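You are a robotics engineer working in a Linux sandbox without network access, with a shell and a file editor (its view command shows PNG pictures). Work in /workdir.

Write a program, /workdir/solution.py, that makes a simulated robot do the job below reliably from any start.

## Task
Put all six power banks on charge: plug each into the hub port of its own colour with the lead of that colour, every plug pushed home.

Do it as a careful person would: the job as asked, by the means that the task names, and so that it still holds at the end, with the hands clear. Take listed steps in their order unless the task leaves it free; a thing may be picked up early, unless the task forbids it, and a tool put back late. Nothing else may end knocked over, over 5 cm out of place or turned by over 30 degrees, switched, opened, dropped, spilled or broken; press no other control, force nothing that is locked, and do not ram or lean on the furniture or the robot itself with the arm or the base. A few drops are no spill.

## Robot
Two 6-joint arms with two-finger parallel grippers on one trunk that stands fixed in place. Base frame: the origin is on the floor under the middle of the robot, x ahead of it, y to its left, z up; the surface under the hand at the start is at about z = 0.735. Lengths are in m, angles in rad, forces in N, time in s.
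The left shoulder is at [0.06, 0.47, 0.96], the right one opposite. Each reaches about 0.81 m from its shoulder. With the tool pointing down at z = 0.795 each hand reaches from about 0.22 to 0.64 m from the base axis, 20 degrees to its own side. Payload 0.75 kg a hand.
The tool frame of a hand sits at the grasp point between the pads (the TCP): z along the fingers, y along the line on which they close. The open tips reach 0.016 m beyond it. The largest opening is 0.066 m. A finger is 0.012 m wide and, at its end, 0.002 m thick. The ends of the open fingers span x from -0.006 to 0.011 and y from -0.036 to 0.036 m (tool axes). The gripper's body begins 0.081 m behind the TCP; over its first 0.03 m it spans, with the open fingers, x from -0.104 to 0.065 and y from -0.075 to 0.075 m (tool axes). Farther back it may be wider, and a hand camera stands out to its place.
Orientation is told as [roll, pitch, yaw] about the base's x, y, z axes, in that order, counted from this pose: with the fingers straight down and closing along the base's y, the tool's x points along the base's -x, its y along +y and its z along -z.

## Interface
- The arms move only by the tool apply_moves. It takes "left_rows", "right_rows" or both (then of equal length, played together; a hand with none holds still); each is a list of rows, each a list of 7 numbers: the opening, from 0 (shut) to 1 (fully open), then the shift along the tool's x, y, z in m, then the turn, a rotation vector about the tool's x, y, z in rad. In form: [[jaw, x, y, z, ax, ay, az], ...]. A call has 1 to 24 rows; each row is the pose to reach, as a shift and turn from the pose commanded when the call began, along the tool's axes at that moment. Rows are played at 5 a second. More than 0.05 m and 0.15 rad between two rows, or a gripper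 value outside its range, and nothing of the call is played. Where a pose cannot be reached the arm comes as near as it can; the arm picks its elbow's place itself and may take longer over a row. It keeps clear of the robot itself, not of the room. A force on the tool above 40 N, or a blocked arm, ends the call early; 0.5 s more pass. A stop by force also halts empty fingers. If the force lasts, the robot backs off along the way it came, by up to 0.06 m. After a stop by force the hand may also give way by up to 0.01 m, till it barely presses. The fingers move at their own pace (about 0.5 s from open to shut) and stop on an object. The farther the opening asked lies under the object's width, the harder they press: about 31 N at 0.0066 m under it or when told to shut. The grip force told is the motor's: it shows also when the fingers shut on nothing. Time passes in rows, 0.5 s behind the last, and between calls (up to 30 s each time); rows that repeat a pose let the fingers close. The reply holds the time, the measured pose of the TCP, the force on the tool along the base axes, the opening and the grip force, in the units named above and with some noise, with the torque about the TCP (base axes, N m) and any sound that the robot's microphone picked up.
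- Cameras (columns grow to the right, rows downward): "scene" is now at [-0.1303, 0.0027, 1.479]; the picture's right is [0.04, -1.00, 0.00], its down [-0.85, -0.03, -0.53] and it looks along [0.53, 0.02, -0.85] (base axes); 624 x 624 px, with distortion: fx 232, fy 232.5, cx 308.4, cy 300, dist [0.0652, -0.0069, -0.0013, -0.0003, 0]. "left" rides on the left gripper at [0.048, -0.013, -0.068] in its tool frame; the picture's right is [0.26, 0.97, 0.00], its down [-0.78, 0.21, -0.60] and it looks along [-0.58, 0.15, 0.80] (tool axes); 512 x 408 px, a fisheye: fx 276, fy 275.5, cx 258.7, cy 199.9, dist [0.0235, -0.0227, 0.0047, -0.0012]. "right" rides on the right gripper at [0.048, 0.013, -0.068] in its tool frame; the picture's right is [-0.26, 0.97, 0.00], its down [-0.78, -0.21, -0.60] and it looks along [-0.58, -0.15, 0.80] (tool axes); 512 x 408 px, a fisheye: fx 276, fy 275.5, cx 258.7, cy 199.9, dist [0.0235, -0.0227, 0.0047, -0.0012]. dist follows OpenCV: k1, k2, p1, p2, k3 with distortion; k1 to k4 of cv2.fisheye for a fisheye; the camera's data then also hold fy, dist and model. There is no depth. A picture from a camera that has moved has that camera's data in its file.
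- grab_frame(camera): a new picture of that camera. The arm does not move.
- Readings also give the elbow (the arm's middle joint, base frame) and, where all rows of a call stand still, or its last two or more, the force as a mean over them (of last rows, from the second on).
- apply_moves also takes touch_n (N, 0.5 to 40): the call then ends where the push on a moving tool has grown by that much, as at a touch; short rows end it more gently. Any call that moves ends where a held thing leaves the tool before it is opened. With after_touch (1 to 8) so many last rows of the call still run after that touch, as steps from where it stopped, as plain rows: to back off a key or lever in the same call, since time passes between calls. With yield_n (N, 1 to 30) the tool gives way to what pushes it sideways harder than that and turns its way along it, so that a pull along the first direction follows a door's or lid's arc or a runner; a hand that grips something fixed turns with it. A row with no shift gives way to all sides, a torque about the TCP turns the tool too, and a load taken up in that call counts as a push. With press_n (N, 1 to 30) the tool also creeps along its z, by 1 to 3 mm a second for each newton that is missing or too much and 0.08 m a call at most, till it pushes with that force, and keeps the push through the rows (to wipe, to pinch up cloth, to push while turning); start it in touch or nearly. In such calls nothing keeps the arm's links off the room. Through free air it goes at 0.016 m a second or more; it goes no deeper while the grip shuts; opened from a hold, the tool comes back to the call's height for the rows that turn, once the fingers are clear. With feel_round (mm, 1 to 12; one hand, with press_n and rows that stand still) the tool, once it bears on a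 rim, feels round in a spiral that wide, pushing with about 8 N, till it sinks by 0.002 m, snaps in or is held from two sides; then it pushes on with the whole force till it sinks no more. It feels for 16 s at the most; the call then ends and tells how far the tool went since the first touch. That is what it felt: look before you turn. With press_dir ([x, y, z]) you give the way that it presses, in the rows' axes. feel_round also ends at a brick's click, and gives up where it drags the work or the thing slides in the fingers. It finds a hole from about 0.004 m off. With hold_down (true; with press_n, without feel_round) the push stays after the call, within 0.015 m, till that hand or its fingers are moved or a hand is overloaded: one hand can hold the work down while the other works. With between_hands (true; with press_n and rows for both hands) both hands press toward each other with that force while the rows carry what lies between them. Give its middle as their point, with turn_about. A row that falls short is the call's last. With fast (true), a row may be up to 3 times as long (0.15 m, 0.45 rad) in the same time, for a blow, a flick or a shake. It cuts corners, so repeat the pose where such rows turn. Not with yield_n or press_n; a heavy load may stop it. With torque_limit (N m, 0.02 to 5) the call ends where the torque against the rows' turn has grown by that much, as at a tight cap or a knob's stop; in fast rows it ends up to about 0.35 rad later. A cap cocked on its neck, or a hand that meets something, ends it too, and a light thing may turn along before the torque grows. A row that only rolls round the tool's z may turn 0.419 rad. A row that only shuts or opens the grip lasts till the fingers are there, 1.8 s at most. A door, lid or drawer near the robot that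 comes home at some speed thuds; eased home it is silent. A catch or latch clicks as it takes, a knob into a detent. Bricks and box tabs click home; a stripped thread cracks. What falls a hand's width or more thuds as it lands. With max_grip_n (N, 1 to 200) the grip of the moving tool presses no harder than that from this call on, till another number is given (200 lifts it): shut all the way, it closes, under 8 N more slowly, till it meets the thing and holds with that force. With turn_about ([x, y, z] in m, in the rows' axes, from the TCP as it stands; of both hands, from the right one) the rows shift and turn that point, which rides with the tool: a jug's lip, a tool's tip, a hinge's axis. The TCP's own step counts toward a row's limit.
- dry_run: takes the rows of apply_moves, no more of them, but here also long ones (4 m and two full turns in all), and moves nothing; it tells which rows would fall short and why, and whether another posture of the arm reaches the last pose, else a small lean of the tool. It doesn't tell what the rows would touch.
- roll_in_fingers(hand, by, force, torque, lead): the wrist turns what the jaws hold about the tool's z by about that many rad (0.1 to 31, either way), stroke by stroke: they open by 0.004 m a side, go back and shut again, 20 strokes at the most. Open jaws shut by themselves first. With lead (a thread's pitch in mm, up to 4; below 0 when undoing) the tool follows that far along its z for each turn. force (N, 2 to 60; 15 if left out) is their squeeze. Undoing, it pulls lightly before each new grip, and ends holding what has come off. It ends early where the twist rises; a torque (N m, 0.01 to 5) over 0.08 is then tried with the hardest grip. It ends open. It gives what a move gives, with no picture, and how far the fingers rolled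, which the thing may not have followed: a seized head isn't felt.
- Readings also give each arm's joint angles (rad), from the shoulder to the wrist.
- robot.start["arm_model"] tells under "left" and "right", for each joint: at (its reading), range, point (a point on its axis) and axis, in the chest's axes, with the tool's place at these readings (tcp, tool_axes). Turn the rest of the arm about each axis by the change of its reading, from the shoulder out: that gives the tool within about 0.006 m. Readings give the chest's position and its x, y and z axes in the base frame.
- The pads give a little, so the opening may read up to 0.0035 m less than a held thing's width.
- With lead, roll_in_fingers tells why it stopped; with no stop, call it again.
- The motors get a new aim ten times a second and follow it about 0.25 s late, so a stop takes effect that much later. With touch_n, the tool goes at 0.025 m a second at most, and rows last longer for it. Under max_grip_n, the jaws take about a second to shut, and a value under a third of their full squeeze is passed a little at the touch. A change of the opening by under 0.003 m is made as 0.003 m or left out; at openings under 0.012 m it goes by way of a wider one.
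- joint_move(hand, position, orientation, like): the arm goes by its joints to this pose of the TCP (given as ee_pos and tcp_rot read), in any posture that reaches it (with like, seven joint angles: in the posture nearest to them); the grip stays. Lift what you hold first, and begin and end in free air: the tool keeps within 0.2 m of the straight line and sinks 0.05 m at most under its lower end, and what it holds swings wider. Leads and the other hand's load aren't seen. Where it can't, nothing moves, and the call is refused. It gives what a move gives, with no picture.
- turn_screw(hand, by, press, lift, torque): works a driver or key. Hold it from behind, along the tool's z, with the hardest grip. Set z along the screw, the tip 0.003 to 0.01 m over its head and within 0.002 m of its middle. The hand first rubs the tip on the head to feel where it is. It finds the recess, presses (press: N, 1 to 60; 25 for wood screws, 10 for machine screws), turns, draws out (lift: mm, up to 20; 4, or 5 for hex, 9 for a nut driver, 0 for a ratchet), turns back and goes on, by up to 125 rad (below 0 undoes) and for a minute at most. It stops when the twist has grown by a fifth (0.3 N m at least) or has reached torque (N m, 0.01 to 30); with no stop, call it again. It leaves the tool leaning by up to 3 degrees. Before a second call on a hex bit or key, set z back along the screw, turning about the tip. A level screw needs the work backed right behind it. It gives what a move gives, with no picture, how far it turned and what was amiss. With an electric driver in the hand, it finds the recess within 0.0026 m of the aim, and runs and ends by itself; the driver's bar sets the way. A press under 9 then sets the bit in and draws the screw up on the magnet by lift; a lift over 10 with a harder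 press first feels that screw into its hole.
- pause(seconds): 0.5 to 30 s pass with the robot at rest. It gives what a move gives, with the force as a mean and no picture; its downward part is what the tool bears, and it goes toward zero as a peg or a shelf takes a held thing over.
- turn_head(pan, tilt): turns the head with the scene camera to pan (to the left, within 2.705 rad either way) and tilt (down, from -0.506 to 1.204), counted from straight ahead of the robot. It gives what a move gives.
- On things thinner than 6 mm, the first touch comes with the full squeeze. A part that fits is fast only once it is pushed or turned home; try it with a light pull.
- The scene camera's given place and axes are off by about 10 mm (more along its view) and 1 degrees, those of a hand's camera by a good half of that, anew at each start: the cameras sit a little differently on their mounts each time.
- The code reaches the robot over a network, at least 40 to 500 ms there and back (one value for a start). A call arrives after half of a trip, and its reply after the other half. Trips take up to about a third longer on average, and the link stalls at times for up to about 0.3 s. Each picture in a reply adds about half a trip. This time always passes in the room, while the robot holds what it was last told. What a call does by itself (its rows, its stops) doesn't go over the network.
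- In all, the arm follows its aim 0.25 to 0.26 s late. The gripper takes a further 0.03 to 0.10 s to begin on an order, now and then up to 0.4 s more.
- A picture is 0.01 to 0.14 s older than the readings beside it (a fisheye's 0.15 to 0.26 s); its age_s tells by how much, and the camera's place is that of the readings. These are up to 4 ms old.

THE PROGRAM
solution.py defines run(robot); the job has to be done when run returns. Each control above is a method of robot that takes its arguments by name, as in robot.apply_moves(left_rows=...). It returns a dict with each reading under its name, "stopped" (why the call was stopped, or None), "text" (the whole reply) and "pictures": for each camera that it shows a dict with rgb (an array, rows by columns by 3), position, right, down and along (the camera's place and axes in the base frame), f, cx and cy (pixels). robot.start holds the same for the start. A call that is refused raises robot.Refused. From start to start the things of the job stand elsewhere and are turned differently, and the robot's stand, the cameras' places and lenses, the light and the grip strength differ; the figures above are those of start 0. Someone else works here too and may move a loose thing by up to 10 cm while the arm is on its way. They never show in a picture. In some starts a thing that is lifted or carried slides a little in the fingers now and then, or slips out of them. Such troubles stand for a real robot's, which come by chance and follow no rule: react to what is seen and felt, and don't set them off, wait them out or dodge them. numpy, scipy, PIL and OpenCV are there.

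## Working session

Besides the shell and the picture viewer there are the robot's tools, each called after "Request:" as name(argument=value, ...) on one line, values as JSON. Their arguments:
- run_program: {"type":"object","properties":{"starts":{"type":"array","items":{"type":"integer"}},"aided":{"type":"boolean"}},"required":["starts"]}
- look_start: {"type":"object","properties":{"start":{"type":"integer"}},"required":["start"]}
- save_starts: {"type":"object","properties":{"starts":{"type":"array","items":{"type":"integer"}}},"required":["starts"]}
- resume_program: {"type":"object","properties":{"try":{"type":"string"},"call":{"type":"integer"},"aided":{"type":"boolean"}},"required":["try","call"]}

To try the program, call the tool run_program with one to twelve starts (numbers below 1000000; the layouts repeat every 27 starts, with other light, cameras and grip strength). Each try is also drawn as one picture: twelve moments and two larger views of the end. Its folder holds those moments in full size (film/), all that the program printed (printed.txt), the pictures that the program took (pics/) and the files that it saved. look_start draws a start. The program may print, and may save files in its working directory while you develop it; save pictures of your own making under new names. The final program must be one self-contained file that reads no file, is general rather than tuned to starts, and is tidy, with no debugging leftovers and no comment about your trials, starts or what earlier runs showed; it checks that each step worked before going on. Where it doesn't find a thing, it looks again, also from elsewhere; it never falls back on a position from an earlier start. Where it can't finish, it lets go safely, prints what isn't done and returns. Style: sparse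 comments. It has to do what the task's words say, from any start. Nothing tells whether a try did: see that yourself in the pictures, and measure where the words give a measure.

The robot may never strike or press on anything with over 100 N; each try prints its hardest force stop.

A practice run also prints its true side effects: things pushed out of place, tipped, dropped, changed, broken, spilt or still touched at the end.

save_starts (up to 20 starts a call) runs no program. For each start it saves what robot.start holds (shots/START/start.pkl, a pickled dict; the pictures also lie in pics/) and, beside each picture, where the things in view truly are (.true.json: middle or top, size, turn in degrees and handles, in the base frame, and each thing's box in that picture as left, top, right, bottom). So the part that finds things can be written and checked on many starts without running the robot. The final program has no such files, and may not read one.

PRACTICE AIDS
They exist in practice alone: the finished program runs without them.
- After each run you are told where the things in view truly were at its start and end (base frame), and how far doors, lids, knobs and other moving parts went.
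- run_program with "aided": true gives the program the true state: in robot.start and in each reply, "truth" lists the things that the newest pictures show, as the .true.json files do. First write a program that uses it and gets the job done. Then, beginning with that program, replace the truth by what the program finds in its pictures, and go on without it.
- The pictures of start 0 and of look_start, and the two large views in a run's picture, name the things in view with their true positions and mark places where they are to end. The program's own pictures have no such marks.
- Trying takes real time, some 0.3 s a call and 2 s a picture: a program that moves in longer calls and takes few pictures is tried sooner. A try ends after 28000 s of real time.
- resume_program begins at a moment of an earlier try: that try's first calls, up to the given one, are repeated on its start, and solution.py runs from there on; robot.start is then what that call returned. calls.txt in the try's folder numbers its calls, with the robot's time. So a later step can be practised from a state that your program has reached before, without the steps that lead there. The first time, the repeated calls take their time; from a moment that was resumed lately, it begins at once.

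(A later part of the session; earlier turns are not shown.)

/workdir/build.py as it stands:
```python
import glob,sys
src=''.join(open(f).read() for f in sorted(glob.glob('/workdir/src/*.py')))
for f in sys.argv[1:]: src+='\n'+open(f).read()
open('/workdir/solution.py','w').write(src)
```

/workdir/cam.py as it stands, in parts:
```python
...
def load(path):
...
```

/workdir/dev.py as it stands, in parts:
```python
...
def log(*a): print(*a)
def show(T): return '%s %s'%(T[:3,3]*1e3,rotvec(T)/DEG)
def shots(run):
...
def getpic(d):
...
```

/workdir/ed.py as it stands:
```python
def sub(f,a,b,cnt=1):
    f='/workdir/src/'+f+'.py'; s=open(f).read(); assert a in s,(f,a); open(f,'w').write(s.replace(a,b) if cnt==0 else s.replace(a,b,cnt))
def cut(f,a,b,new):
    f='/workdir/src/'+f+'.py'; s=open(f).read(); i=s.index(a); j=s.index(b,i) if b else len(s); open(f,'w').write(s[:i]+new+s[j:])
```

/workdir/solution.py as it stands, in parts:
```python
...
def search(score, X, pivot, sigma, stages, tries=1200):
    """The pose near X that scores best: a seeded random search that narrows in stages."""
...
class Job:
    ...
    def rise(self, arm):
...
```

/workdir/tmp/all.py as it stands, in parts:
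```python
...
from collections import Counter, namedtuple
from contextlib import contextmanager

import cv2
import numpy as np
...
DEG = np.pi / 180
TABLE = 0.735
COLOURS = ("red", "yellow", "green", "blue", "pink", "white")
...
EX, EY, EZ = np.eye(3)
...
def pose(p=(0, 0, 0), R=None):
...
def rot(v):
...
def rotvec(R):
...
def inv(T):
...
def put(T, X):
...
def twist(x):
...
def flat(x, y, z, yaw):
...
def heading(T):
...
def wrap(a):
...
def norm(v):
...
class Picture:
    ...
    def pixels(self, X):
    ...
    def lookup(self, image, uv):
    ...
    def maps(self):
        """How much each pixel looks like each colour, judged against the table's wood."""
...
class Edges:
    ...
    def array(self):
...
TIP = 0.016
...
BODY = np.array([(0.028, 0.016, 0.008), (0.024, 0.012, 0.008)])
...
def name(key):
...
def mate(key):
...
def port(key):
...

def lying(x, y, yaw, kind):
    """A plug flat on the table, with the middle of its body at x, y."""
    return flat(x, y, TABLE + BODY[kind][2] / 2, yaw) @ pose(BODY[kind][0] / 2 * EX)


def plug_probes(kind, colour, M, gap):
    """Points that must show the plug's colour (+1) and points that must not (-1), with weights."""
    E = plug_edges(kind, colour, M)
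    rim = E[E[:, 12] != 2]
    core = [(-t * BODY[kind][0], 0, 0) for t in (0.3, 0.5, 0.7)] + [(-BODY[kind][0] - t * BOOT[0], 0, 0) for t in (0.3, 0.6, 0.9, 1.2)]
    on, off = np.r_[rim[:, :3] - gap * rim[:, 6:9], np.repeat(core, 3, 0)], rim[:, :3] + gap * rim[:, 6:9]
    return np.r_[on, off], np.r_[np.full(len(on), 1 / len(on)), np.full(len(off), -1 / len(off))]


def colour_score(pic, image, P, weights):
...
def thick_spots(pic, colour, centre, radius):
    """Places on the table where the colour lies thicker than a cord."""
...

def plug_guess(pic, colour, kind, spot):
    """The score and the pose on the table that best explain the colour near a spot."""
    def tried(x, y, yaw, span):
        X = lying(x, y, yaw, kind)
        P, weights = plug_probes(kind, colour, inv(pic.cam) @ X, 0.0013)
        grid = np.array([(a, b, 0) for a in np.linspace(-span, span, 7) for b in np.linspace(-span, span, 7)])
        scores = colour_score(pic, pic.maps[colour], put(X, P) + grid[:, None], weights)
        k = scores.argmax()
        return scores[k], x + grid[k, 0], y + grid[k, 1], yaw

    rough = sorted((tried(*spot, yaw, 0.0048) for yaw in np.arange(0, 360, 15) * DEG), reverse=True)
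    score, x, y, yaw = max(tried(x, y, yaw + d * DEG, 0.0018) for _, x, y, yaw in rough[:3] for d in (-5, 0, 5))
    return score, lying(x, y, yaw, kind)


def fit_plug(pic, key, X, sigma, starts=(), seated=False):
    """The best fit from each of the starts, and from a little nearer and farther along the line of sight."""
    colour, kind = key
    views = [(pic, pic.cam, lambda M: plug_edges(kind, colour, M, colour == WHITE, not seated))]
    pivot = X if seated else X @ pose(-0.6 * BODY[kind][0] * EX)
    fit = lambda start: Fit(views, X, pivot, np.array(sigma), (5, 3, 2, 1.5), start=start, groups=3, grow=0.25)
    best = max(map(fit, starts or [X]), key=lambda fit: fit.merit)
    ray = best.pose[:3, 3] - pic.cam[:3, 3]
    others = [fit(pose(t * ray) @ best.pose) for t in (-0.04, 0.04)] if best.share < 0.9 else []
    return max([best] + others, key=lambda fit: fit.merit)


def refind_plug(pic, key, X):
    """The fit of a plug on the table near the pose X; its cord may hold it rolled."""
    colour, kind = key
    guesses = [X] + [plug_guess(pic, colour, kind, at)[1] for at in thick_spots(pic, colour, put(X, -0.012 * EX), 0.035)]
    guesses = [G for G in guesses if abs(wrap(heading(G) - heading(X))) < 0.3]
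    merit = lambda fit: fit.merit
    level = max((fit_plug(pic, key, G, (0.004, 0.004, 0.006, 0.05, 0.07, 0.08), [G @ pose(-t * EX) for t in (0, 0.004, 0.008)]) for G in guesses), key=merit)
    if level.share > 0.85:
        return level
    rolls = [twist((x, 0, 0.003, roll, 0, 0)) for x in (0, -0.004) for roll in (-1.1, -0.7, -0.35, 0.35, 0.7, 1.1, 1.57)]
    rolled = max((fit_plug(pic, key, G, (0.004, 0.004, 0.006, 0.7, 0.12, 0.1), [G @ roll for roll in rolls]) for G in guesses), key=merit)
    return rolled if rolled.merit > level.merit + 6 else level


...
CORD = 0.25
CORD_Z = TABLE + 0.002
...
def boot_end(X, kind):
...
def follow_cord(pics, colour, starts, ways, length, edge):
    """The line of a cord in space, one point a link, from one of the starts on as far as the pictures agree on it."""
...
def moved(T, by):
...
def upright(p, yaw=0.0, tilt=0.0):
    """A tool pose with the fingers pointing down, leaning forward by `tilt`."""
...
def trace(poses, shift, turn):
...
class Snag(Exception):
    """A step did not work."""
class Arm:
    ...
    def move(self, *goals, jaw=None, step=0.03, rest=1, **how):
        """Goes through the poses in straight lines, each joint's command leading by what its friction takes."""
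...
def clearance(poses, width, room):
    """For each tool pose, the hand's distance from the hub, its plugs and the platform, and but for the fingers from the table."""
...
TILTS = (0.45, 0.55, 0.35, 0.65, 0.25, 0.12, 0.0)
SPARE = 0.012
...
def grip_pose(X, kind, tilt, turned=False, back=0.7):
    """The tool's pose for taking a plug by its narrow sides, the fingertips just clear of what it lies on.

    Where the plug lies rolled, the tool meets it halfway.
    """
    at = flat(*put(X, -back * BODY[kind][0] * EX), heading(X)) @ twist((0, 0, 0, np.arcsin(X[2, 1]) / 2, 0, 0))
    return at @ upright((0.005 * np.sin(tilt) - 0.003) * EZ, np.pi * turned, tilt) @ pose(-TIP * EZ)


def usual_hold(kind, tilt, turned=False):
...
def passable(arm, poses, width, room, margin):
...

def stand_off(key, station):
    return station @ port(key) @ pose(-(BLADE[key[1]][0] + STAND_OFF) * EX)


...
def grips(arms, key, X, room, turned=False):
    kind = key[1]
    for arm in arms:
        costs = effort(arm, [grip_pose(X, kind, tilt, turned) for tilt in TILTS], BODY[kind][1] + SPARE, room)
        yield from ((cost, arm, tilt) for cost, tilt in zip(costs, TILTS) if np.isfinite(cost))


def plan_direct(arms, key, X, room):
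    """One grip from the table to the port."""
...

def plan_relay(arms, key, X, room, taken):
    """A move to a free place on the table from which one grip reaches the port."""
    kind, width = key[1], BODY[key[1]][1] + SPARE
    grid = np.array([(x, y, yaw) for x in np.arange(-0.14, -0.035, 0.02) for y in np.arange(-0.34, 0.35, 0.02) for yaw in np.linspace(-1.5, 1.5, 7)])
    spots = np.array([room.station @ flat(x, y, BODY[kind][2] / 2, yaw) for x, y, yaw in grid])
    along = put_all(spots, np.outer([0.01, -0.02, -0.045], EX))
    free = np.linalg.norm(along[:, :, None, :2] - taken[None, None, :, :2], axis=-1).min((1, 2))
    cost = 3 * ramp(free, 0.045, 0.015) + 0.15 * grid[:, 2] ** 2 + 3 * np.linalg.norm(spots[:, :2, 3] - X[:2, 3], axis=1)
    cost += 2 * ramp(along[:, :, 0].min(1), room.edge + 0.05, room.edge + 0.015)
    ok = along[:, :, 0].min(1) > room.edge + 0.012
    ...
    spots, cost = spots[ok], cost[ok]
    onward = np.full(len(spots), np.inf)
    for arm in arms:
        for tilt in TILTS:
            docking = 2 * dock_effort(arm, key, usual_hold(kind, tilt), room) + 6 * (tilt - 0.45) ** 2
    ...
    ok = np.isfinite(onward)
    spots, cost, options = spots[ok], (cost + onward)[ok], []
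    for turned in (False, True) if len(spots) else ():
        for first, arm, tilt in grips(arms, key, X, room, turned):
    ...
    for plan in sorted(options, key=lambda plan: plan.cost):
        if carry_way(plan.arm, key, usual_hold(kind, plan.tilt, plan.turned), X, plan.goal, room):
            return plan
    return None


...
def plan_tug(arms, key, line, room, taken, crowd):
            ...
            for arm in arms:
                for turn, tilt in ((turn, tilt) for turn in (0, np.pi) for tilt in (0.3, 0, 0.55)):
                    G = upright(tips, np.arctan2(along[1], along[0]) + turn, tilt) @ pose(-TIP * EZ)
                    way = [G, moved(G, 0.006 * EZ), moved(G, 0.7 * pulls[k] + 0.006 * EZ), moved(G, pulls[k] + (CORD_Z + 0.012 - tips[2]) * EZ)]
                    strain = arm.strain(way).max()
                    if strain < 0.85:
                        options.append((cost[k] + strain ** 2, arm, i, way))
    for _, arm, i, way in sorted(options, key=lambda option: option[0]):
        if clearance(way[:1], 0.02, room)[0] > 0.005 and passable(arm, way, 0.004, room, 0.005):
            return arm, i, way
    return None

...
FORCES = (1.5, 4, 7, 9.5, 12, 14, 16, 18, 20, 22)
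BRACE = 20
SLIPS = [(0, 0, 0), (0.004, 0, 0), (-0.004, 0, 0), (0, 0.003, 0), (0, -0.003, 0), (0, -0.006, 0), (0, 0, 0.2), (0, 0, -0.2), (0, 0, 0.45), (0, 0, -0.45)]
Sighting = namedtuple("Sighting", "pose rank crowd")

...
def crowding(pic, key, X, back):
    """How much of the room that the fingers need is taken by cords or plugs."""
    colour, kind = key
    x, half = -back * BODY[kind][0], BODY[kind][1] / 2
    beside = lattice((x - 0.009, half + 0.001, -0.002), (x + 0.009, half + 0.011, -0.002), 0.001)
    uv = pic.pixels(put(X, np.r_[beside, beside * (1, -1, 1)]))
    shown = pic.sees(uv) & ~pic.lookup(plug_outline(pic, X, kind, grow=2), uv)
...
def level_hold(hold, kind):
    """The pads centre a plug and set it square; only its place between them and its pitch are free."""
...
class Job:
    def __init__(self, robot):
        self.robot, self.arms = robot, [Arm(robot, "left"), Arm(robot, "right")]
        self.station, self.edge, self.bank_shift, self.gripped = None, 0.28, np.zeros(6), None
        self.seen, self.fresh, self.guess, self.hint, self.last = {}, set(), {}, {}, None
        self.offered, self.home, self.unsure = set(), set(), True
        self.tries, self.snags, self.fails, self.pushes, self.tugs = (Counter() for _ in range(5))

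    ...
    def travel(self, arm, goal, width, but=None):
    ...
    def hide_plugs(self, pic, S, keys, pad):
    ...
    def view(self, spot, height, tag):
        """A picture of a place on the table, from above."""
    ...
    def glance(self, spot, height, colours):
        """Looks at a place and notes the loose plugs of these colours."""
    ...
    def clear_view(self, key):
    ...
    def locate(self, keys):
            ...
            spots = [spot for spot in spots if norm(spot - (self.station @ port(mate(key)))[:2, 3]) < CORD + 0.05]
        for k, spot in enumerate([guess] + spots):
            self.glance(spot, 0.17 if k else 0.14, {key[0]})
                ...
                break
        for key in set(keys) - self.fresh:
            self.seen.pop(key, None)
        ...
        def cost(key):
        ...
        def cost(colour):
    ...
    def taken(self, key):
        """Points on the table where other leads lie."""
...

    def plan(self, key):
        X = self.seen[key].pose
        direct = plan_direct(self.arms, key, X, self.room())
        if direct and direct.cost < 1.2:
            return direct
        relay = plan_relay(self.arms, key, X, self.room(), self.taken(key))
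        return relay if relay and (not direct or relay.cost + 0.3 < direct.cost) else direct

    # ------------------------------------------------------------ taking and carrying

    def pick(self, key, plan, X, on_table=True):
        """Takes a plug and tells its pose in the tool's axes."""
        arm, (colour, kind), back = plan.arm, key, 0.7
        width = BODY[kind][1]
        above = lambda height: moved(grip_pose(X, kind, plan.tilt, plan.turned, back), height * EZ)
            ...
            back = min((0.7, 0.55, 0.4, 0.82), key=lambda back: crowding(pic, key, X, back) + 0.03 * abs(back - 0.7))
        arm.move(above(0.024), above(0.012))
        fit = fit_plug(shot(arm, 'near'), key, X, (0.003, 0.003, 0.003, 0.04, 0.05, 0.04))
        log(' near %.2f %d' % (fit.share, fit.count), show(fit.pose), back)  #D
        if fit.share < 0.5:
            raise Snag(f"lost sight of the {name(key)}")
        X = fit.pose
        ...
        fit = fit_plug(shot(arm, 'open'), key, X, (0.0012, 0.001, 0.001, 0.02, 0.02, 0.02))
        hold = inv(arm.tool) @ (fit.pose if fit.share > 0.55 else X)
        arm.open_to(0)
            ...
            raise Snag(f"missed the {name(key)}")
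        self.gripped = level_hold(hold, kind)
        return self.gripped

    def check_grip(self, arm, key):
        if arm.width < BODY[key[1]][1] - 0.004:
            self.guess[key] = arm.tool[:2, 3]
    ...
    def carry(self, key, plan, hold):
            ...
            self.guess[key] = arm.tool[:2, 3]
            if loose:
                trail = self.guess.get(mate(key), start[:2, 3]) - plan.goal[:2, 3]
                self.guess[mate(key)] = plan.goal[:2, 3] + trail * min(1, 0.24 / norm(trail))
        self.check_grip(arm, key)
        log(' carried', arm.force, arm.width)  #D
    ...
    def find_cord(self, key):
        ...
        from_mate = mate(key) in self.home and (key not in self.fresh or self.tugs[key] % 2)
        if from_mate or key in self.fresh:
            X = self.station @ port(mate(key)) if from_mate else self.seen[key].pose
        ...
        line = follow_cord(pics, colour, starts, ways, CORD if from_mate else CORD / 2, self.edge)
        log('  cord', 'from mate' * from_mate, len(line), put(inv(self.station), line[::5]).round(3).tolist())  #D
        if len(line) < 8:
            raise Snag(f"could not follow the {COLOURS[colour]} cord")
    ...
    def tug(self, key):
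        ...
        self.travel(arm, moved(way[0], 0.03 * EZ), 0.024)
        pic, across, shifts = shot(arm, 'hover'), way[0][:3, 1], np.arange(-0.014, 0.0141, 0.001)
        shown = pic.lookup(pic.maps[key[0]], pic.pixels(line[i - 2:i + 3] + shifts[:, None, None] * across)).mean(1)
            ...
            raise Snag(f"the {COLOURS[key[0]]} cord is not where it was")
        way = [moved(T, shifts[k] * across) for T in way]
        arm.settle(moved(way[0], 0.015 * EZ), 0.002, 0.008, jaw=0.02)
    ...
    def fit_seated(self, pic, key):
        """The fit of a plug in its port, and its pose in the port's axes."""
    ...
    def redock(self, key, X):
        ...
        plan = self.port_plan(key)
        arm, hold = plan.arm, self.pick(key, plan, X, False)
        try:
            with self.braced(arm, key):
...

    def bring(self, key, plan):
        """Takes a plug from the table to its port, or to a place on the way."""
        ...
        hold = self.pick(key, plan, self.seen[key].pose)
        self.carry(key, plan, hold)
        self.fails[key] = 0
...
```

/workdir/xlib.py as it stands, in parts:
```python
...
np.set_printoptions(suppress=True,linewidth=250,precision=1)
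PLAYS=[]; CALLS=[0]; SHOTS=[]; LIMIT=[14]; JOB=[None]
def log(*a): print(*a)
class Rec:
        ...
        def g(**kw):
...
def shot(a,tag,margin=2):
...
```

View /workdir/tmp/a.png

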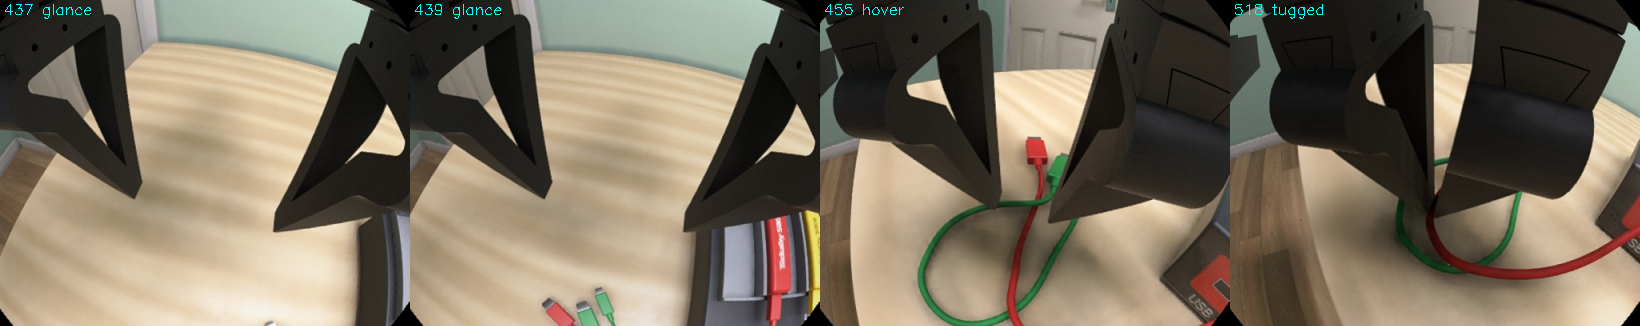

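```bash
cd /workdir; cp -r src tmp/src_025; python3 - <<'E'
from ed import *
# --- plugs on their side
cut('c_tplug','def lying(','def plug_probes','''def lying(x, y, yaw, kind, edgewise=False):
    """A plug on the table, flat or on its side, with the middle of its body at x, y."""
    return flat(x, y, TABLE + BODY[kind][2 - edgewise] / 2, yaw) @ twist((BODY[kind][0] / 2, 0, 0, edgewise * np.pi / 2, 0, 0))


def on_side(X):
    return bool(abs(X[2, 1]) > 0.8)


def righted(X):
    """A plug's frame, rolled so that z comes out of the side that lies uppermost."""
    return X @ pose(R=rot(-np.pi / 2 * round(np.arctan2(X[2, 1], X[2, 2]) / np.pi * 2 if on_side(X) else 2 * (X[2, 2] < 0)) * EX))


def girth(X, kind):
    return BODY[kind][1 + on_side(X)]


''')
cut('c_tplug','def plug_guess(','def fit_plug','''def plug_guess(pic, colour, kind, spot):
    """The score and the pose on the table that best explain the colour near a spot."""
    def tried(x, y, yaw, span, edgewise):
        X = lying(x, y, yaw, kind, edgewise)
        P, weights = plug_probes(kind, colour, inv(pic.cam) @ X, 0.0013)
        grid = np.array([(a, b, 0) for a in np.linspace(-span, span, 7) for b in np.linspace(-span, span, 7)])
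        scores = colour_score(pic, pic.maps[colour], put(X, P) + grid[:, None], weights) - 0.06 * edgewise
        k = scores.argmax()
        return scores[k], x + grid[k, 0], y + grid[k, 1], yaw, edgewise

    def best(edgewise):
        rough = sorted((tried(*spot, yaw, 0.0048, edgewise) for yaw in np.arange(0, 360, 15) * DEG), reverse=True)
        return max(tried(x, y, yaw + d * DEG, 0.0018, edgewise) for _, x, y, yaw, _ in rough[:3] for d in (-5, 0, 5))

    level = best(False)
    score, x, y, yaw, edgewise = level if level[0] > 0.85 else max(level, best(True))
    return score, lying(x, y, yaw, kind, edgewise)


''')
cut('c_tplug','    guesses = [G for G in guesses if',None,'''    guesses = [lying(*put(G, -BODY[kind][0] / 2 * EX)[:2], heading(G), kind) for G in guesses if abs(wrap(heading(G) - heading(X))) < 0.3]
    merit = lambda fit: fit.merit
    level = max((fit_plug(pic, key, G, (0.004, 0.004, 0.006, 0.05, 0.07, 0.08), [G @ pose(-t * EX) for t in (0, 0.004, 0.008)]) for G in guesses), key=merit)
    if level.share > 0.85:
        return level
    rolls = [twist((x, 0, 0.003, roll, 0, 0)) for x in (0, -0.004) for roll in (-1.1, -0.7, -0.35, 0.35, 0.7, 1.1, 1.57)]
    rolled = max((fit_plug(pic, key, G, (0.004, 0.004, 0.006, 0.7, 0.12, 0.1), [G @ roll for roll in rolls]) for G in guesses), key=merit)
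    return rolled if rolled.merit > level.merit + 6 else level
''')
sub('f_plan','''    """The tool's pose for taking a plug by its narrow sides, the fingertips just clear of what it lies on.

    Where the plug lies rolled, the tool meets it halfway.
    """
    at = flat(*put(X, -back * BODY[kind][0] * EX), heading(X)) @ twist((0, 0, 0, np.arcsin(X[2, 1]) / 2, 0, 0))
''','''    """The tool's pose for taking a plug, the fingertips just clear of what it lies on; a roll is met halfway."""
    at = flat(*put(X, -back * BODY[kind][0] * EX), heading(X)) @ twist((0, 0, 0, np.arcsin(righted(X)[2, 1]) / 2, 0, 0))
''')
sub('f_plan','for tilt in TILTS], BODY[kind][1] + SPARE, room)','for tilt in TILTS], girth(X, kind) + SPARE, room)')
sub('f_plan','''def plan_relay(arms, key, X, room, taken):
    """A move to a free place on the table from which one grip reaches the port."""''','''def plan_relay(arms, key, X, room, taken, roll):
    """A move to a free place on the table from which one grip reaches the port; the plug is put down with this roll."""''')
sub('f_plan','''    spots, cost, options = spots[ok], (cost + onward)[ok], []
''','''    spots, cost, options = spots[ok] @ twist((0, 0, 0.01 * abs(roll), roll, 0, 0)), (cost + onward)[ok], []
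''')
sub('f_plan','usual_hold(kind, plan.tilt, plan.turned), X, plan.goal, room)','usual_hold(kind, plan.tilt, plan.turned), righted(X), plan.goal, room)')
cut('g_job','    def plan(self, key):','    # ------------------------------------------------------------ taking','''    def plan(self, key):
        """A plug on its side is tipped over as it is put down, each time the other way round if both ways are open."""
        X, room = self.seen[key].pose, self.room()
        relay = lambda roll: plan_relay(self.arms, key, X, room, self.taken(key), roll)
        if on_side(X):
            roll = TIP_OVER * (-1) ** self.tips[key]
            return relay(roll) or relay(-roll)
        direct = plan_direct(self.arms, key, X, room)
        if direct and direct.cost < 1.2:
            return direct
        other = relay(0)
        return other if other and (not direct or other.cost + 0.3 < direct.cost) else direct

''')
sub('g_job','BRACE = 20\n','BRACE = 20\nTIP_OVER = 0.75\n')
sub('g_job','self.pushes, self.tugs = (Counter() for _ in range(5))','self.pushes, self.tugs, self.tips = (Counter() for _ in range(6))')
cut('g_job','    def pick(self, key, plan, X','        arm.move(above(0.024)','''    def approach(self, key, plan, X):
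        """Brings the open hand near a plug and takes a picture."""
        grip, width = grip_pose(X, key[1], plan.tilt, plan.turned), girth(X, key[1]) + SPARE
        width = 0.04 if clearance([moved(grip, 0.012 * EZ)], 0.04, self.room(key))[0] > 0.008 else width
        self.travel(plan.arm, moved(grip, 0.018 * EZ) @ pose(-0.032 * EZ), width, key)
        return shot(plan.arm, 'mid')

    def confirmed(self, key, fit):
        log(' mid %.2f %d' % (fit.share, fit.count), show(fit.pose))  #D
        if fit.share < 0.55 or fit.count < 20:
            raise Snag(f"the {name(key)} is not where it was")
        return fit.pose

    def pick(self, key, plan, X, back=0.7):
        """Takes a plug that the hand is near, and tells its pose in the tool's axes."""
        arm, kind, width, edgewise = plan.arm, key[1], girth(X, key[1]), on_side(X)
        above = lambda height: moved(grip_pose(X, kind, plan.tilt, plan.turned, back), height * EZ)
''')
sub('g_job','''        if fit.share < 0.5:
            raise Snag(f"lost sight''','''        if fit.share < 0.5 or on_side(fit.pose) != edgewise:
            raise Snag(f"lost sight''')
sub('g_job','hold = inv(arm.tool) @ (fit.pose if fit.share > 0.55 else X)','hold = inv(arm.tool) @ righted(fit.pose if fit.share > 0.55 else X)')
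sub('g_job','''        self.gripped = level_hold(hold, kind)
        return self.gripped

    def check_grip(self, arm, key):
        if arm.width < BODY[key[1]][1] - 0.004:''','''        self.gripped, self.grip_width = level_hold(hold, kind), arm.width
        return self.gripped

    def check_grip(self, arm, key):
        if arm.width < self.grip_width - 0.0025:''')
sub('g_job','''self.bank_shift, self.gripped = None, 0.28, np.zeros(6), None''','''self.bank_shift = None, 0.28, np.zeros(6)
        self.gripped, self.grip_width = None, 0.0''')
sub('g_job','''        arm, hold = plan.arm, self.pick(key, plan, X, False)
''','''        X = self.confirmed(key, self.fit_seated(self.approach(key, plan, X), key)[0])
        arm, hold = plan.arm, self.pick(key, plan, X)
''')
cut('g_job','    def bring(self, key, plan):','        self.carry(key, plan, hold)','''    def bring(self, key, plan, again=False):
        """Takes a plug from the table to its port, or to a place on the way."""
        log('PLAN', name(key), 'cost %.2f' % plan.cost, plan.arm.hand, plan.tilt, plan.turned, 'dock' if plan.docks else show(inv(self.station) @ plan.goal), 'from', show(inv(self.station) @ self.seen[key].pose))  #D
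        self.last = key
        self.fails[key] += not again
        before = self.seen[key].pose
        pic = self.approach(key, plan, before)
        self.hide_plugs(pic, self.station, self.room().plugs, 0.004)
        X = self.confirmed(key, refind_plug(pic, key, before))
        if on_side(X) != on_side(before):
            self.seen[key] = self.seen[key]._replace(pose=X)
            plan = None if again else self.plan(key)
            if plan is None:
                raise Snag(f"found no grip on the {name(key)} as it lies")
            return self.bring(key, plan, True)
        back = min((0.7, 0.55, 0.4, 0.82), key=lambda back: crowding(pic, key, X, back) + 0.03 * abs(back - 0.7))
        hold = self.pick(key, plan, X, back)
        self.tips[key] += on_side(X)
''')
sub('g_job','''    x, half = -back * BODY[kind][0], BODY[kind][1] / 2
''','''    x, half = -back * BODY[kind][0], girth(X, kind) / 2
''')
sub('g_job','uv = pic.pixels(put(X, np.r_[beside','uv = pic.pixels(put(righted(X), np.r_[beside')
# --- trailing guess
sub('g_job','''            if loose:
                trail = self.guess.get(mate(key), start[:2, 3]) - plan.goal[:2, 3]
                self.guess[mate(key)] = plan.goal[:2, 3] + trail * min(1, 0.24 / norm(trail))
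''','''            if loose:
                self.guess[mate(key)] = towed(self.guess.get(mate(key), start[:2, 3]), [T @ hold for T in way[:-1]], key[1])
''')
sub('f_plan','def stand_off(','''def towed(spot, poses, kind):
    """About where a lead's other plug comes to lie when this one is carried through the poses."""
    for X in trace(poses, 0.02, 0.2):
        lead = put(X, -(BODY[kind][0] + 0.05) * EX)[:2]
        spot = lead + (spot - lead) * min(1, 0.19 / norm(spot - lead))
    return spot


def stand_off(''')
cut('g_job','        for k, spot in enumerate([guess] + spots):','        for key in set(keys) - self.fresh:','''        spots, done = [guess - (0.025, 0)] + spots, []
        while spots and not self.clear_view(key) and (len(done) < 4 or not self.fresh & set(keys)):
            rank, *at = self.hint.get(key[0], (0, 0, 0))
            closer = [at + np.array(shift) for shift in ((-0.015, 0), (-0.04, 0.035), (-0.04, -0.035)) if rank > 0.15]
            closer = [spot for spot in closer if all(norm(spot - other) > 0.025 for other in done)]
            done.append(closer[0] if closer else spots.pop(0))
            self.glance(done[-1], 0.14 if closer or len(done) == 1 else 0.17, {key[0]})
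''')
# --- tug
cut('g_job','        if from_mate or key in self.fresh:','        log(\'  cord\'','''        if from_mate:
            X = self.station @ port(mate(key))
            starts, ways = [boot_end(X, 1 - kind)], [-X[:3, 0]]
            front = put(self.station, (-0.06, port(mate(key))[1, 3], 0))[:2]
            spot = front + np.clip((self.guess.get(key, front) - front) / 2, -0.05, 0.05)
        elif key in self.fresh:
            X = self.seen[key].pose
            starts, ways, spot = [boot_end(X, kind)], [-X[:3, 0]], put(X, -0.08 * EX)[:2]
        elif colour in self.hint:
            spot = np.array(self.hint[colour][1:])
            ways = [rot(a * EZ)[0] for a in np.arange(24) * 15 * DEG]
            starts = [np.r_[spot, CORD_Z] + 0.015 * way for way in ways]
        else:
            raise Snag(f"did not find the {name(key)}")
        spot = spot + np.random.default_rng(self.tugs[key]).uniform(-0.01, 0.01, 2) * min(self.tugs[key] - 1, 3)
        pics = [self.view(spot + shift, 0.17, 'cord') for shift in ((-0.02, 0.055), (0.02, 0), (-0.02, -0.055), (-0.06, 0))]
        line = follow_cord(pics, colour, starts, ways, CORD if from_mate else 0.7 * CORD, self.edge)
''')
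sub('g_job','        if len(line) < 8:','        if len(line) < (32 if from_mate and self.tugs[key] < 4 else 8):')
cut('g_job',"        pic, across, shifts = shot(arm, 'hover')","        way = [moved(T, shifts[k]","""        pic, across, shifts = shot(arm, 'hover'), np.cross(line[i + 2] - line[i - 2], EZ), np.arange(-0.02, 0.0201, 0.001)
        across /= norm(across)
        shown = pic.lookup(cv2.dilate(pic.maps[key[0]], np.ones((5, 5))), pic.pixels(line[max(i - 3, 0):i + 4] + shifts[:, None, None] * across)).mean(1)
        k = (gaussian_filter1d(shown, 1.5) - 12 * abs(shifts)).argmax()
        if shown[k] < 0.4:
            raise Snag(f"the {COLOURS[key[0]]} cord is not where it was")
""")
sub('f_plan','''                for turn, tilt in ((turn, tilt) for turn in (0, np.pi) for tilt in (0.3, 0, 0.55)):
                    G = upright(tips, np.arctan2(along[1], along[0]) + turn, tilt) @ pose(-TIP * EZ)
''','''                for turn, tilt, lean in product((0, np.pi), (0.3, 0, 0.55), (0, 0.35, -0.35)):
                    G = flat(*tips, np.arctan2(along[1], along[0])) @ pose(R=rot(lean * EX)) @ upright((0, 0, 0), turn, tilt) @ pose(-TIP * EZ)
''')
sub('f_plan','options.append((cost[k] + strain ** 2, arm, i, way))','options.append((cost[k] + strain ** 2 + abs(lean), arm, i, way))')
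sub('f_plan','if clearance(way[:1], 0.02, room)[0] > 0.005 and passable(arm, way, 0.004, room, 0.005):','if clearance(way[:1], 0.02, room)[0] > 0.006 and clearance(way[-1:], 0.016, room)[0] > 0.015 and passable(arm, way, 0.004, room, 0.008):')
sub('a_base','from contextlib import contextmanager\n','from contextlib import contextmanager\nfrom itertools import product\n')
E
python3 lint.py; cat > t_side.py <<'E'
from dev import *
import time
S=shots('025_start7')
for n in (316,344,346,348,360,362,380,382):
    p=getpic(S[n])
    for at in thick_spots(p,3,np.array([0.39,-0.24]),0.05):
        t=time.time(); sc,X=plug_guess(p,3,0,at); print(n,'%.2f'%sc,show(X),on_side(X),'%.2fs'%(time.time()-t))
p=getpic(S[374]); f=refind_plug(p,(3,0),X); print(f.share,f.count,show(f.pose),show(righted(f.pose)))
for r in (0,.5,1,1.57,2,2.5,3.14,-1,-1.57,-2.2,-2.8): print(r,rotvec(righted(twist((0,0,0,r,0,0))))[0].round(2),end='; ')
# false on-side rate in ordinary glances
k=0;tot=0
for run in ('025_start3','025_start7','024_start1'):
    S=shots(run)
    for n in [n for n in S if S[n]['tag']=='glance'][:8]:
        p=getpic(S[n])
        for c in range(6):
            for at in thick_spots(p,c,S[n]['tool'][:2,3]+(0.04,0),0.2):
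                if abs(put(inv(S[n]['S']),np.r_[at,TABLE])[1])<0.2 and put(inv(S[n]['S']),np.r_[at,TABLE])[0]>-0.01: continue
                (sc,X),kind=max(((plug_guess(p,c,kind,at),kind) for kind in (0,1)),key=lambda g:g[0][0])
                if sc>0.55:
                    tot+=1
                    if on_side(X): k+=1; print('\nside',run,n,name((c,kind)),'%.2f'%sc,X[:2,3],end='')
print('\n',k,tot)
E
python3 t_side.py
```

```text
undefined {}
unused ['MM', 'rays', 'run']
set only ['used', 'x']
no attr []
316 0.63 [ 383.717 -205.888  743.   ] [ 79.331 -50.539 -50.539] True 0.14s
348 0.81 [ 397.623 -248.723  743.   ] [ 75.73 -58.11 -58.11] True 0.17s
360 0.89 [ 398.623 -251.323  743.   ] [ 75.73 -58.11 -58.11] True 0.15s
362 0.82 [ 398.023 -248.523  743.   ] [ 75.73 -58.11 -58.11] True 0.17s
380 0.91 [ 399.223 -251.323  743.   ] [ 75.73 -58.11 -58.11] True 0.15s
382 0.83 [ 397.623 -248.723  743.   ] [ 75.73 -58.11 -58.11] True 0.16s
0.9117647058823529 62 [ 396.735 -248.47   743.993] [-75.127  56.497 -57.494] [ 396.735 -248.47   743.993] [  1.137  -0.645 -73.728]
0 0.0; 0.5 0.5; 1 -0.57; 1.57 -0.0; 2 0.43; 2.5 -0.64; 3.14 -0.0; -1 0.57; -1.57 0.0; -2.2 -0.63; -2.8 0.34; 
side 025_start3 30 narrow white plug 0.62 [ 0.307 -0.333]
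side 025_start7 32 narrow white plug 0.77 [ 0.396 -0.303]
side 025_start7 34 narrow white plug 0.68 [ 0.395 -0.296]
side 024_start1 25 narrow green plug 0.63 [0.499 0.303]
side 024_start1 28 narrow white plug 0.79 [ 0.392 -0.173]
side 024_start1 32 narrow blue plug 0.80 [ 0.544 -0.339]
 6 67
```

```bash
cd /workdir; sed -i 's/- 0.06 \* edgewise/- 0.13 * edgewise/' src/c_tplug.py; cat > res.py <<'E'
# python3 res.py RUN CALL [colours to work on]: builds solution.py for resuming that try at that call
import sys,pickle,subprocess,re
from dev import shots
run,call=sys.argv[1],int(sys.argv[2]); S=shots(run)
n=min(k for k in S if k>call); d=S[n]
st=pickle.load(open('shots/%d/start.pkl'%(int(re.search(r'start(\d+)',run)[1])%27),'rb'))
keep={k:st[k] for k in ('arm_model','chest position','chest axes')}
only=[int(c) for c in sys.argv[3]] if len(sys.argv)>3 else list(range(6))
open('tmp/xres.py','w').write('''
_init=Job.__init__
def init(self,robot):
    robot.start=dict(robot.start)
    print('resume keys',[k for k in ('arm_model','chest position') if k in robot.start])
    for k,v in %r.items(): robot.start.setdefault(k,v)
    _init(self,robot); self.home=%r; self.offered=%r
    for k in self.home: self.pushes[k]=2
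    for c in range(6):
        if c not in %r: self.tries[c]=25; LIMIT[0]+=25
    LIMIT[0]-=len(self.home)+6
    for a in self.arms: self.rise(a)
Job.__init__=init
'''%(keep,d['home'],d['offered'],only))
subprocess.run('python3 build.py xlib.py tmp/xres.py',shell=True); print(d['home'],d['offered'])
E
python3 res.py 025_start7 310 3; sed -n '305,313p' runs/025_start7/calls.txt | cut -c1-150
```

```text
{(3, 1), (1, 1), (5, 1), (5, 0), (1, 0)} set()
305 498.5 s apply_moves
306 502.2 s apply_moves
307 503.9 s apply_moves
308 505.4 s apply_moves
309 506.7 s apply_moves
310 506.9 s grab_frame
311 509.9 s apply_moves
312 510.1 s grab_frame
313 512.2 s apply_moves
```

Request:
resume_program(try="025_start7", call=310)

```text
start 7: the program ran to its end; ended at 780 s after 169 calls; force stops 0; side effects: none; picture: runs/026_start7/film.png
truly, at the start (base frame, m): short red lead middle [0.412, 0.268, 0.737]; wide red plug middle [0.478, 0.313, 0.739], turned -58.0 degrees; narrow red plug middle [0.5, 0.279, 0.739], turned -58.0 degrees; short yellow lead middle [0.339, 0.163, 0.737]; wide yellow plug middle [0.394, 0.229, 0.739], turned -53.0 degrees; narrow yellow plug middle [0.419, 0.197, 0.739], turned -53.0 degrees; short green lead middle [0.495, 0.264, 0.74]; wide green plug middle [0.567, 0.291, 0.739], turned -71.0 degrees; narrow green plug middle [0.581, 0.253, 0.739], turned -71.0 degrees; short blue lead middle [0.5, -0.295, 0.737]; wide blue plug middle [0.584, -0.279, 0.739], turned -94.0 degrees; narrow blue plug middle [0.582, -0.319, 0.739], turned -94.0 degrees; short pink lead middle [0.47, -0.451, 0.737]; wide pink plug middle [0.553, -0.429, 0.739], turned -89.0 degrees; narrow pink plug middle [0.554, -0.469, 0.739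], turned -89.0 degrees; short white lead middle [0.301, -0.346, 0.737]
truly, at the end (base frame, m): short red lead middle [0.412, 0.268, 0.737]; wide red plug middle [0.478, 0.313, 0.739], turned -58.0 degrees; narrow red plug middle [0.5, 0.279, 0.739], turned -58.0 degrees; short yellow lead middle [0.335, 0.01, 0.775]; wide yellow plug middle [0.381, 0.05, 0.763], turned -88.0 degrees; narrow yellow plug middle [0.432, 0.023, 0.808], turned -87.0 degrees; short green lead middle [0.495, 0.264, 0.74]; wide green plug middle [0.567, 0.291, 0.739], turned -71.0 degrees; narrow green plug middle [0.581, 0.253, 0.739], turned -71.0 degrees; short blue lead middle [0.378, -0.042, 0.769]; wide blue plug middle [0.385, -0.062, 0.764], turned -88.0 degrees; narrow blue plug middle [0.438, -0.088, 0.808], turned -89.0 degrees; short pink lead middle [0.47, -0.451, 0.737]; wide pink plug middle [0.553, -0.429, 0.739], turned -89.0 degrees; narrow pink plug middle [0.554, -0.469, 0.739], turned -89.0 degrees; short white lead middle [0.341, -0.211, 0.781]
.8]
[163]  seat s 134 0.95 p 66 0.94 [-0.1 -0.   0. ] [-0.1 -1.3  0.1]
[165]  seat s 53 0.96 p 53 0.95 [-0.3 -0.4  0.1] [0.1 0.1 0.4]
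CHECKED 6 165
                                                                                                                                                                                                                                                                                                                                                                                                                                                                                                                                                                                                                                                                                                                                                                                                                                                                                                                                                                                                                                                                                                                                                                                                                                                                                                                                                                                                                                                                                                                                                                                                                                                                                                                                                                                                                                                                                                                                                                                                                                                                                                                                                                                                                                                                                                                                                                                            
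RESULT 6 home; tries 129 missing rW rN gW gN pW pN
```

```bash
cd /workdir; python3 summ.py 026; grep -v "^\[[0-9]*\]  al\|push" runs/026_start7/printed.txt | cut -c1-200 | head -60 | tail -48;  python3 - <<'E'
from dev import *
S=shots('026_start7')
print([(n,S[n]['tag']) for n in S if 30<n<150 and S[n]['tag'] in('entry','glance','hover','tugged','mid','seat')])
E
```

```text
== 026_start7
 !! [64] could not follow the blue cord
 seat(51,1.00,-0.1)[82] TUG bW right 11 shift -4 width 1.8 STEP bW
[97] bW c1.22 r 0.12 T RELAY: m.91 n.90 o.83 STEP bW
[117] bW c0.00 r 0.45: m.99 n.52 o.57 SLID al3 push<16.0,10.8>* seat(53,0.85,0.6) HOME bW
 seat(64,1.00,0.1) seat(52,1.00,-1.) seat(57,0.88,0.4) seat(51,1.00,-0.3) seat(66,0.94,-0.1) seat(53,0.95,-0.3) CHECKED 6 165
RESULT 6 home; tries 129 missing rW rN gW gN pW pN
   saw narrow green plug 0.98 [598.1 252.5] 20
[33]   saw wide green plug 1.00 [583.8 291.6] 20
   saw narrow green plug 1.00 [597.1 254.1] 20
[36]   saw wide blue plug 0.47 [ 386.6 -214.1] -65
   saw wide blue plug 0.35 [341.5 -58.8] -160
   saw wide pink plug 0.86 [ 561.3 -409.6] 0
   saw narrow pink plug 0.33 [ 570.1 -450.1] -20
[38]   saw wide pink plug 0.81 [ 572.7 -410.6] 0
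   saw narrow pink plug 0.91 [ 570.7 -451.2] 0
[40]   saw wide pink plug 0.67 [ 570.  -412.8] 5
   saw narrow pink plug 0.93 [ 570.3 -454.6] 0
[42]   saw narrow pink plug 0.17 [ 580.9 -455.5] 10
[44]   saw wide pink plug 0.96 [ 569.3 -421.2] 0
   saw narrow pink plug 0.97 [ 570.9 -459.6] 0
[46][48]   saw wide blue plug 0.41 [ 332.7 -116.6] 165
[50]   saw wide blue plug 0.48 [ 385.6 -213.1] -70
[52]   saw wide blue plug 0.54 [ 386.6 -218.1] -70
[54]   saw wide blue plug 0.63 [ 390.2 -226.5] -70
   saw wide blue plug 0.40 [314.  -90.7] 180
[56]   saw wide blue plug 0.43 [ 380.2 -206.7] -75
   saw wide blue plug 0.29 [337.5 -61.8] -145
[58][60][62][64]  cord from mate 25 [[0.028, -0.045, 0.073], [0.003, -0.042, 0.071], [-0.021, -0.046, 0.067], [-0.045, -0.052, 0.061], [-0.069, -0.056, 0.054]]
could not follow the blue cord; trying again
[66]  seat s 82 0.99 p 51 1.00 [-0.1 -0.5 -0. ] [-0.2  0.  -0.1]
[68]   saw wide blue plug 0.66 [ 390.1 -226.7] -70
[70]   saw wide blue plug 0.68 [ 390.5 -226.9] -70
[72]   saw wide blue plug 0.44 [ 383.3 -206. ] -65
[74]   saw wide blue plug 0.45 [ 387.  -214.6] -65
   saw wide blue plug 0.35 [339.1 -46.3] 180
[76][78][80][82]  cord  26 [[-0.028, -0.151, 0.008], [-0.036, -0.128, 0.004], [-0.045, -0.105, 0.002], [-0.055, -0.082, 0.002], [-0.068, -0.06, 0.005], [-0.086, -0.044, 0.011]]
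TUG wide blue plug right 11 [-49.5 -95.9  13.3] [ 88.4 139.3 -13.4] by [-50.   86.6  16. ]
[84]  tug shift -4 width 1.8 [-0.4 -1.1  5.6] [ 4.4  6.2 -2.4]
[92]STEP wide blue plug 94
[97]   saw wide blue plug 0.95 [ 330.7 -141.9] -135
   saw wide blue plug 0.18 [394.6 -54.3] 75
PLAN wide blue plug cost 1.22 right 0.12 True [-60. -60.   4.] [0. 0. 0.] from [-75.5 -89.    4. ] [  -0.    -0.  -137.6]
[99] mid 0.91 77 [ 330.7 -132.4  731.2] [   0.4   18.1 -135.5]
[101] near 0.90 76 [ 331.  -133.9  735.3] [  -3.2   18.  -135.4] 0.7
 down [ 1.5 -1.3  6.8] [ 7.4  7.7 -6.5]
[106] open 0.83 69 [20.   1.7 17.9] [172.5   0.6  -7.3] width 0.015 29.4
 carried [-6.1 -9.1  1.2] 0.015
STEP wide blue plug 113
[117]   saw wide blue plug 0.98 [ 357.3 -140.9] -50
   saw wide blue plug 0.39 [380.  -63.4] 30
PLAN wide blue plug cost 0.00 right 0.45 False dock from [-48.9 -89.3   4. ] [  0.    0.  -52.6]
[119] mid 0.99 75 [ 353.7 -142.8  739.5] [ 25.1  -9.6 -50.5]
[121] near 0.52 39 [ 352.2 -139.8  741.1] [ 26.   -9.7 -50.6] 0.7
 down [ 0.9 -1.8  1.4] [-1.3 -3.1  7.4]
[(31, 'glance'), (33, 'glance'), (36, 'glance'), (38, 'glance'), (40, 'glance'), (42, 'glance'), (44, 'glance'), (46, 'glance'), (48, 'glance'), (50, 'glance'), (52, 'glance'), (54, 'glance'), (56, 'glance'), (66, 'seat'), (68, 'glance'), (70, 'glance'), (72, 'glance'), (74, 'glance'), (84, 'hover'), (92, 'tugged'), (97, 'glance'), (99, 'mid'), (117, 'glance'), (119, 'mid'), (129, 'entry')]
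```

```bash
cd /workdir; sed -i 's/LIMIT=\[14\]/LIMIT=[16]/' xlib.py; python3 build.py xlib.py
```

```text
(no output)
```

Request:
run_program(starts=[8,9,10,11,12,13,14,15,16,17,18,19])

```text
start 8: the program ran to its end; ended at 1463 s after 982 calls; force stops 6, the hardest at 40 N; side effects: none; picture: runs/027_start8/film.png
truly, at the start (base frame, m): short red lead middle [0.506, 0.41, 0.737]; wide red plug middle [0.59, 0.427, 0.739], turned -92.0 degrees; narrow red plug middle [0.589, 0.387, 0.739], turned -92.0 degrees; short yellow lead middle [0.301, 0.288, 0.737]; wide yellow plug middle [0.386, 0.28, 0.739], turned -109.0 degrees; narrow yellow plug middle [0.374, 0.242, 0.739], turned -109.0 degrees; short green lead middle [0.36, 0.484, 0.737]; wide green plug middle [0.442, 0.51, 0.739], turned -86.0 degrees; narrow green plug middle [0.445, 0.47, 0.739], turned -86.0 degrees; short blue lead middle [0.418, -0.318, 0.737]; wide blue plug middle [0.487, -0.268, 0.739], turned -68.0 degrees; narrow blue plug middle [0.503, -0.304, 0.739], turned -68.0 degrees; short pink lead middle [0.441, -0.422, 0.737]; wide pink plug middle [0.512, -0.374, 0.739], turned -70.0 degrees; narrow pink plug middle [0.526, -0.412, 0.739], turned -70.0 degrees; short white lead middle [0.388, -0.208, 0.737]
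truly, at the end (base frame, m): short red lead middle [0.449, 0.119, 0.777]; wide red plug middle [0.484, 0.17, 0.763], turned -73.0 degrees; narrow red plug middle [0.539, 0.157, 0.808], turned -73.0 degrees; short yellow lead middle [0.472, 0.069, 0.761]; wide yellow plug middle [0.5, 0.116, 0.763], turned -74.0 degrees; narrow yellow plug middle [0.555, 0.103, 0.808], turned -73.0 degrees; short green lead middle [0.481, 0.013, 0.773]; wide green plug middle [0.516, 0.063, 0.763], turned -73.0 degrees; narrow green plug middle [0.572, 0.049, 0.808], turned -72.0 degrees; short blue lead middle [0.5, -0.039, 0.769]; wide blue plug middle [0.532, 0.009, 0.763], turned -73.0 degrees; narrow blue plug middle [0.589, -0.003, 0.807], turned -73.0 degrees; short pink lead middle [0.507, -0.09, 0.785]; wide pink plug middle [0.548, -0.045, 0.764], turned -73.0 degrees; narrow pink plug middle [0.603, -0.057, 0.808], turned -73.0 degrees; short white lead middle [0.517, -0.102, 0.781]
e commanded pose is now the measured one']
the right hand was stopped
[977]  seat s 107 0.90 p 47 0.98 [ 0.3 -0.  -0.1] [-0.4 -1.9 -0.9]
STEP narrow blue plug 977
                                                                                                                                                                                                                                                                                                                                                                                                                                                                                                                                                                                                                                                                                                                                                                                                                                                                                                                                                                                                                                                                                                                                                                                                                                                                                        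                                                                                                                                                                                                                                                                                                                                                                                                                                                                                                                                                                                                                                                                                                                                                                                                                                                                                                                                                                                                                                                                                                    
RESULT 11 home; tries 28 missing bN

start 9: the program ran to its end; ended at 962 s after 607 calls; force stops 0; side effects: none; picture: runs/027_start9/film.png
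truly, at the start (base frame, m): short red lead middle [0.44, 0.301, 0.742]; wide red plug middle [0.522, 0.28, 0.739], turned -120.0 degrees; narrow red plug middle [0.503, 0.245, 0.739], turned -120.0 degrees; short yellow lead middle [0.261, 0.128, 0.737]; wide yellow plug middle [0.326, 0.183, 0.739], turned -63.0 degrees; narrow yellow plug middle [0.345, 0.148, 0.739], turned -63.0 degrees; short green lead middle [0.377, 0.33, 0.737]; wide green plug middle [0.457, 0.36, 0.739], turned -84.0 degrees; narrow green plug middle [0.462, 0.32, 0.739], turned -84.0 degrees; short blue lead middle [0.442, -0.286, 0.738]; wide blue plug middle [0.53, -0.278, 0.739], turned -122.0 degrees; narrow blue plug middle [0.509, -0.312, 0.739], turned -122.0 degrees; short pink lead middle [0.241, -0.426, 0.737]; wide pink plug middle [0.319, -0.39, 0.739], turned -80.0 degrees; narrow pink plug middle [0.327, -0.43, 0.739], turned -80.0 degrees; short white lead middle [0.368, -0.251, 0.737]
truly, at the end (base frame, m): short red lead middle [0.401, 0.15, 0.778]; wide red plug middle [0.455, 0.176, 0.762], turned -106.0 degrees; narrow red plug middle [0.499, 0.134, 0.808], turned -104.0 degrees; short yellow lead middle [0.397, 0.084, 0.763]; wide yellow plug middle [0.442, 0.121, 0.763], turned -105.0 degrees; narrow yellow plug middle [0.484, 0.081, 0.808], turned -105.0 degrees; short green lead middle [0.373, 0.042, 0.771]; wide green plug middle [0.427, 0.067, 0.763], turned -105.0 degrees; narrow green plug middle [0.47, 0.027, 0.808], turned -105.0 degrees; short blue lead middle [0.373, -0.038, 0.775]; wide blue plug middle [0.413, 0.013, 0.763], turned -105.0 degrees; narrow blue plug middle [0.455, -0.027, 0.809], turned -105.0 degrees; short pink lead middle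 [0.342, -0.064, 0.782]; wide pink plug middle [0.398, -0.041, 0.763], turned -105.0 degrees; narrow pink plug middle [0.441, -0.082, 0.809], turned -105.0 degrees; short white lead middle [0.342, -0.073, 0.783]
 [-0.1 -0.1 -0.4]
[601]  seat s 80 0.85 p 39 0.97 [-0.5 -0.   0. ] [-0.1  0.  -0.5]
[603]  seat s 49 0.96 p 47 0.89 [-1.2  0.8  0. ] [-0.4  0.6 -2.5]
CHECKED 12 603
                                                                                                                                                                                                                                                                                                                                                                                                                                                                                                                                                                                                                                                                                                                                                                                                                                                                                                                                                                                                                                                                                                                                                                                                                                                                                                                                                                                                                                                                                                                                                                                                                                                                                                                                                                                                                                                                                                                                                                                                                                                                                                       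                                                                                                                                                                                                                                                                                     
RESULT 12 home; tries 15 missing

start 10: the program ran to its end; ended at 1215 s after 807 calls; force stops 1, the hardest at 40 N; side effects: none; picture: runs/027_start10/film.png
truly, at the start (base frame, m): short red lead middle [0.311, 0.322, 0.737]; wide red plug middle [0.389, 0.358, 0.739], turned -79.0 degrees; narrow red plug middle [0.397, 0.319, 0.739], turned -79.0 degrees; short yellow lead middle [0.243, 0.179, 0.736]; wide yellow plug middle [0.304, 0.239, 0.739], turned -59.0 degrees; narrow yellow plug middle [0.325, 0.205, 0.739], turned -59.0 degrees; short green lead middle [0.496, 0.357, 0.737]; wide green plug middle [0.555, 0.419, 0.739], turned -57.0 degrees; narrow green plug middle [0.577, 0.386, 0.739], turned -57.0 degrees; short blue lead middle [0.444, -0.364, 0.737]; wide blue plug middle [0.52, -0.325, 0.739], turned -76.0 degrees; narrow blue plug middle [0.53, -0.364, 0.739], turned -76.0 degrees; short pink lead middle [0.342, -0.428, 0.737]; wide pink plug middle [0.427, -0.437, 0.739], turned -110.0 degrees; narrow pink plug middle [0.414, -0.475, 0.739], turned -110.0 degrees; short white lead middle [0.465, -0.176, 0.737]
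truly, at the end (base frame, m): short red lead middle [0.392, 0.148, 0.786]; wide red plug middle [0.438, 0.182, 0.762], turned -92.0 degrees; narrow red plug middle [0.491, 0.153, 0.808], turned -89.0 degrees; short yellow lead middle [0.406, 0.078, 0.763]; wide yellow plug middle [0.44, 0.126, 0.763], turned -90.0 degrees; narrow yellow plug middle [0.491, 0.097, 0.808], turned -89.0 degrees; short green lead middle [0.392, 0.032, 0.776]; wide green plug middle [0.44, 0.07, 0.763], turned -90.0 degrees; narrow green plug middle [0.491, 0.041, 0.808], turned -89.0 degrees; short blue lead middle [0.395, -0.018, 0.764]; wide blue plug middle [0.44, 0.013, 0.763], turned -90.0 degrees; narrow blue plug middle [0.491, -0.014, 0.808], turned -90.0 degrees; short pink lead middle [0.39, -0.078, 0.783]; wide pink plug middle [0.44, -0.043, 0.763], turned -89.0 degrees; narrow pink plug middle [0.491, -0.07, 0.809], turned -90.0 degrees; short white lead middle [0.432, -0.144, 0.758]
6 -1.1] [-0.3  0.  -6.4]
[796] open 0.72 28 [-20.3   0.6  12.7] [  -0.5 -176.7   -6.9] width 0.0068 30.2
 carried [ 9.6  6.5 -3.8] 0.0068
STEP wide white plug 803
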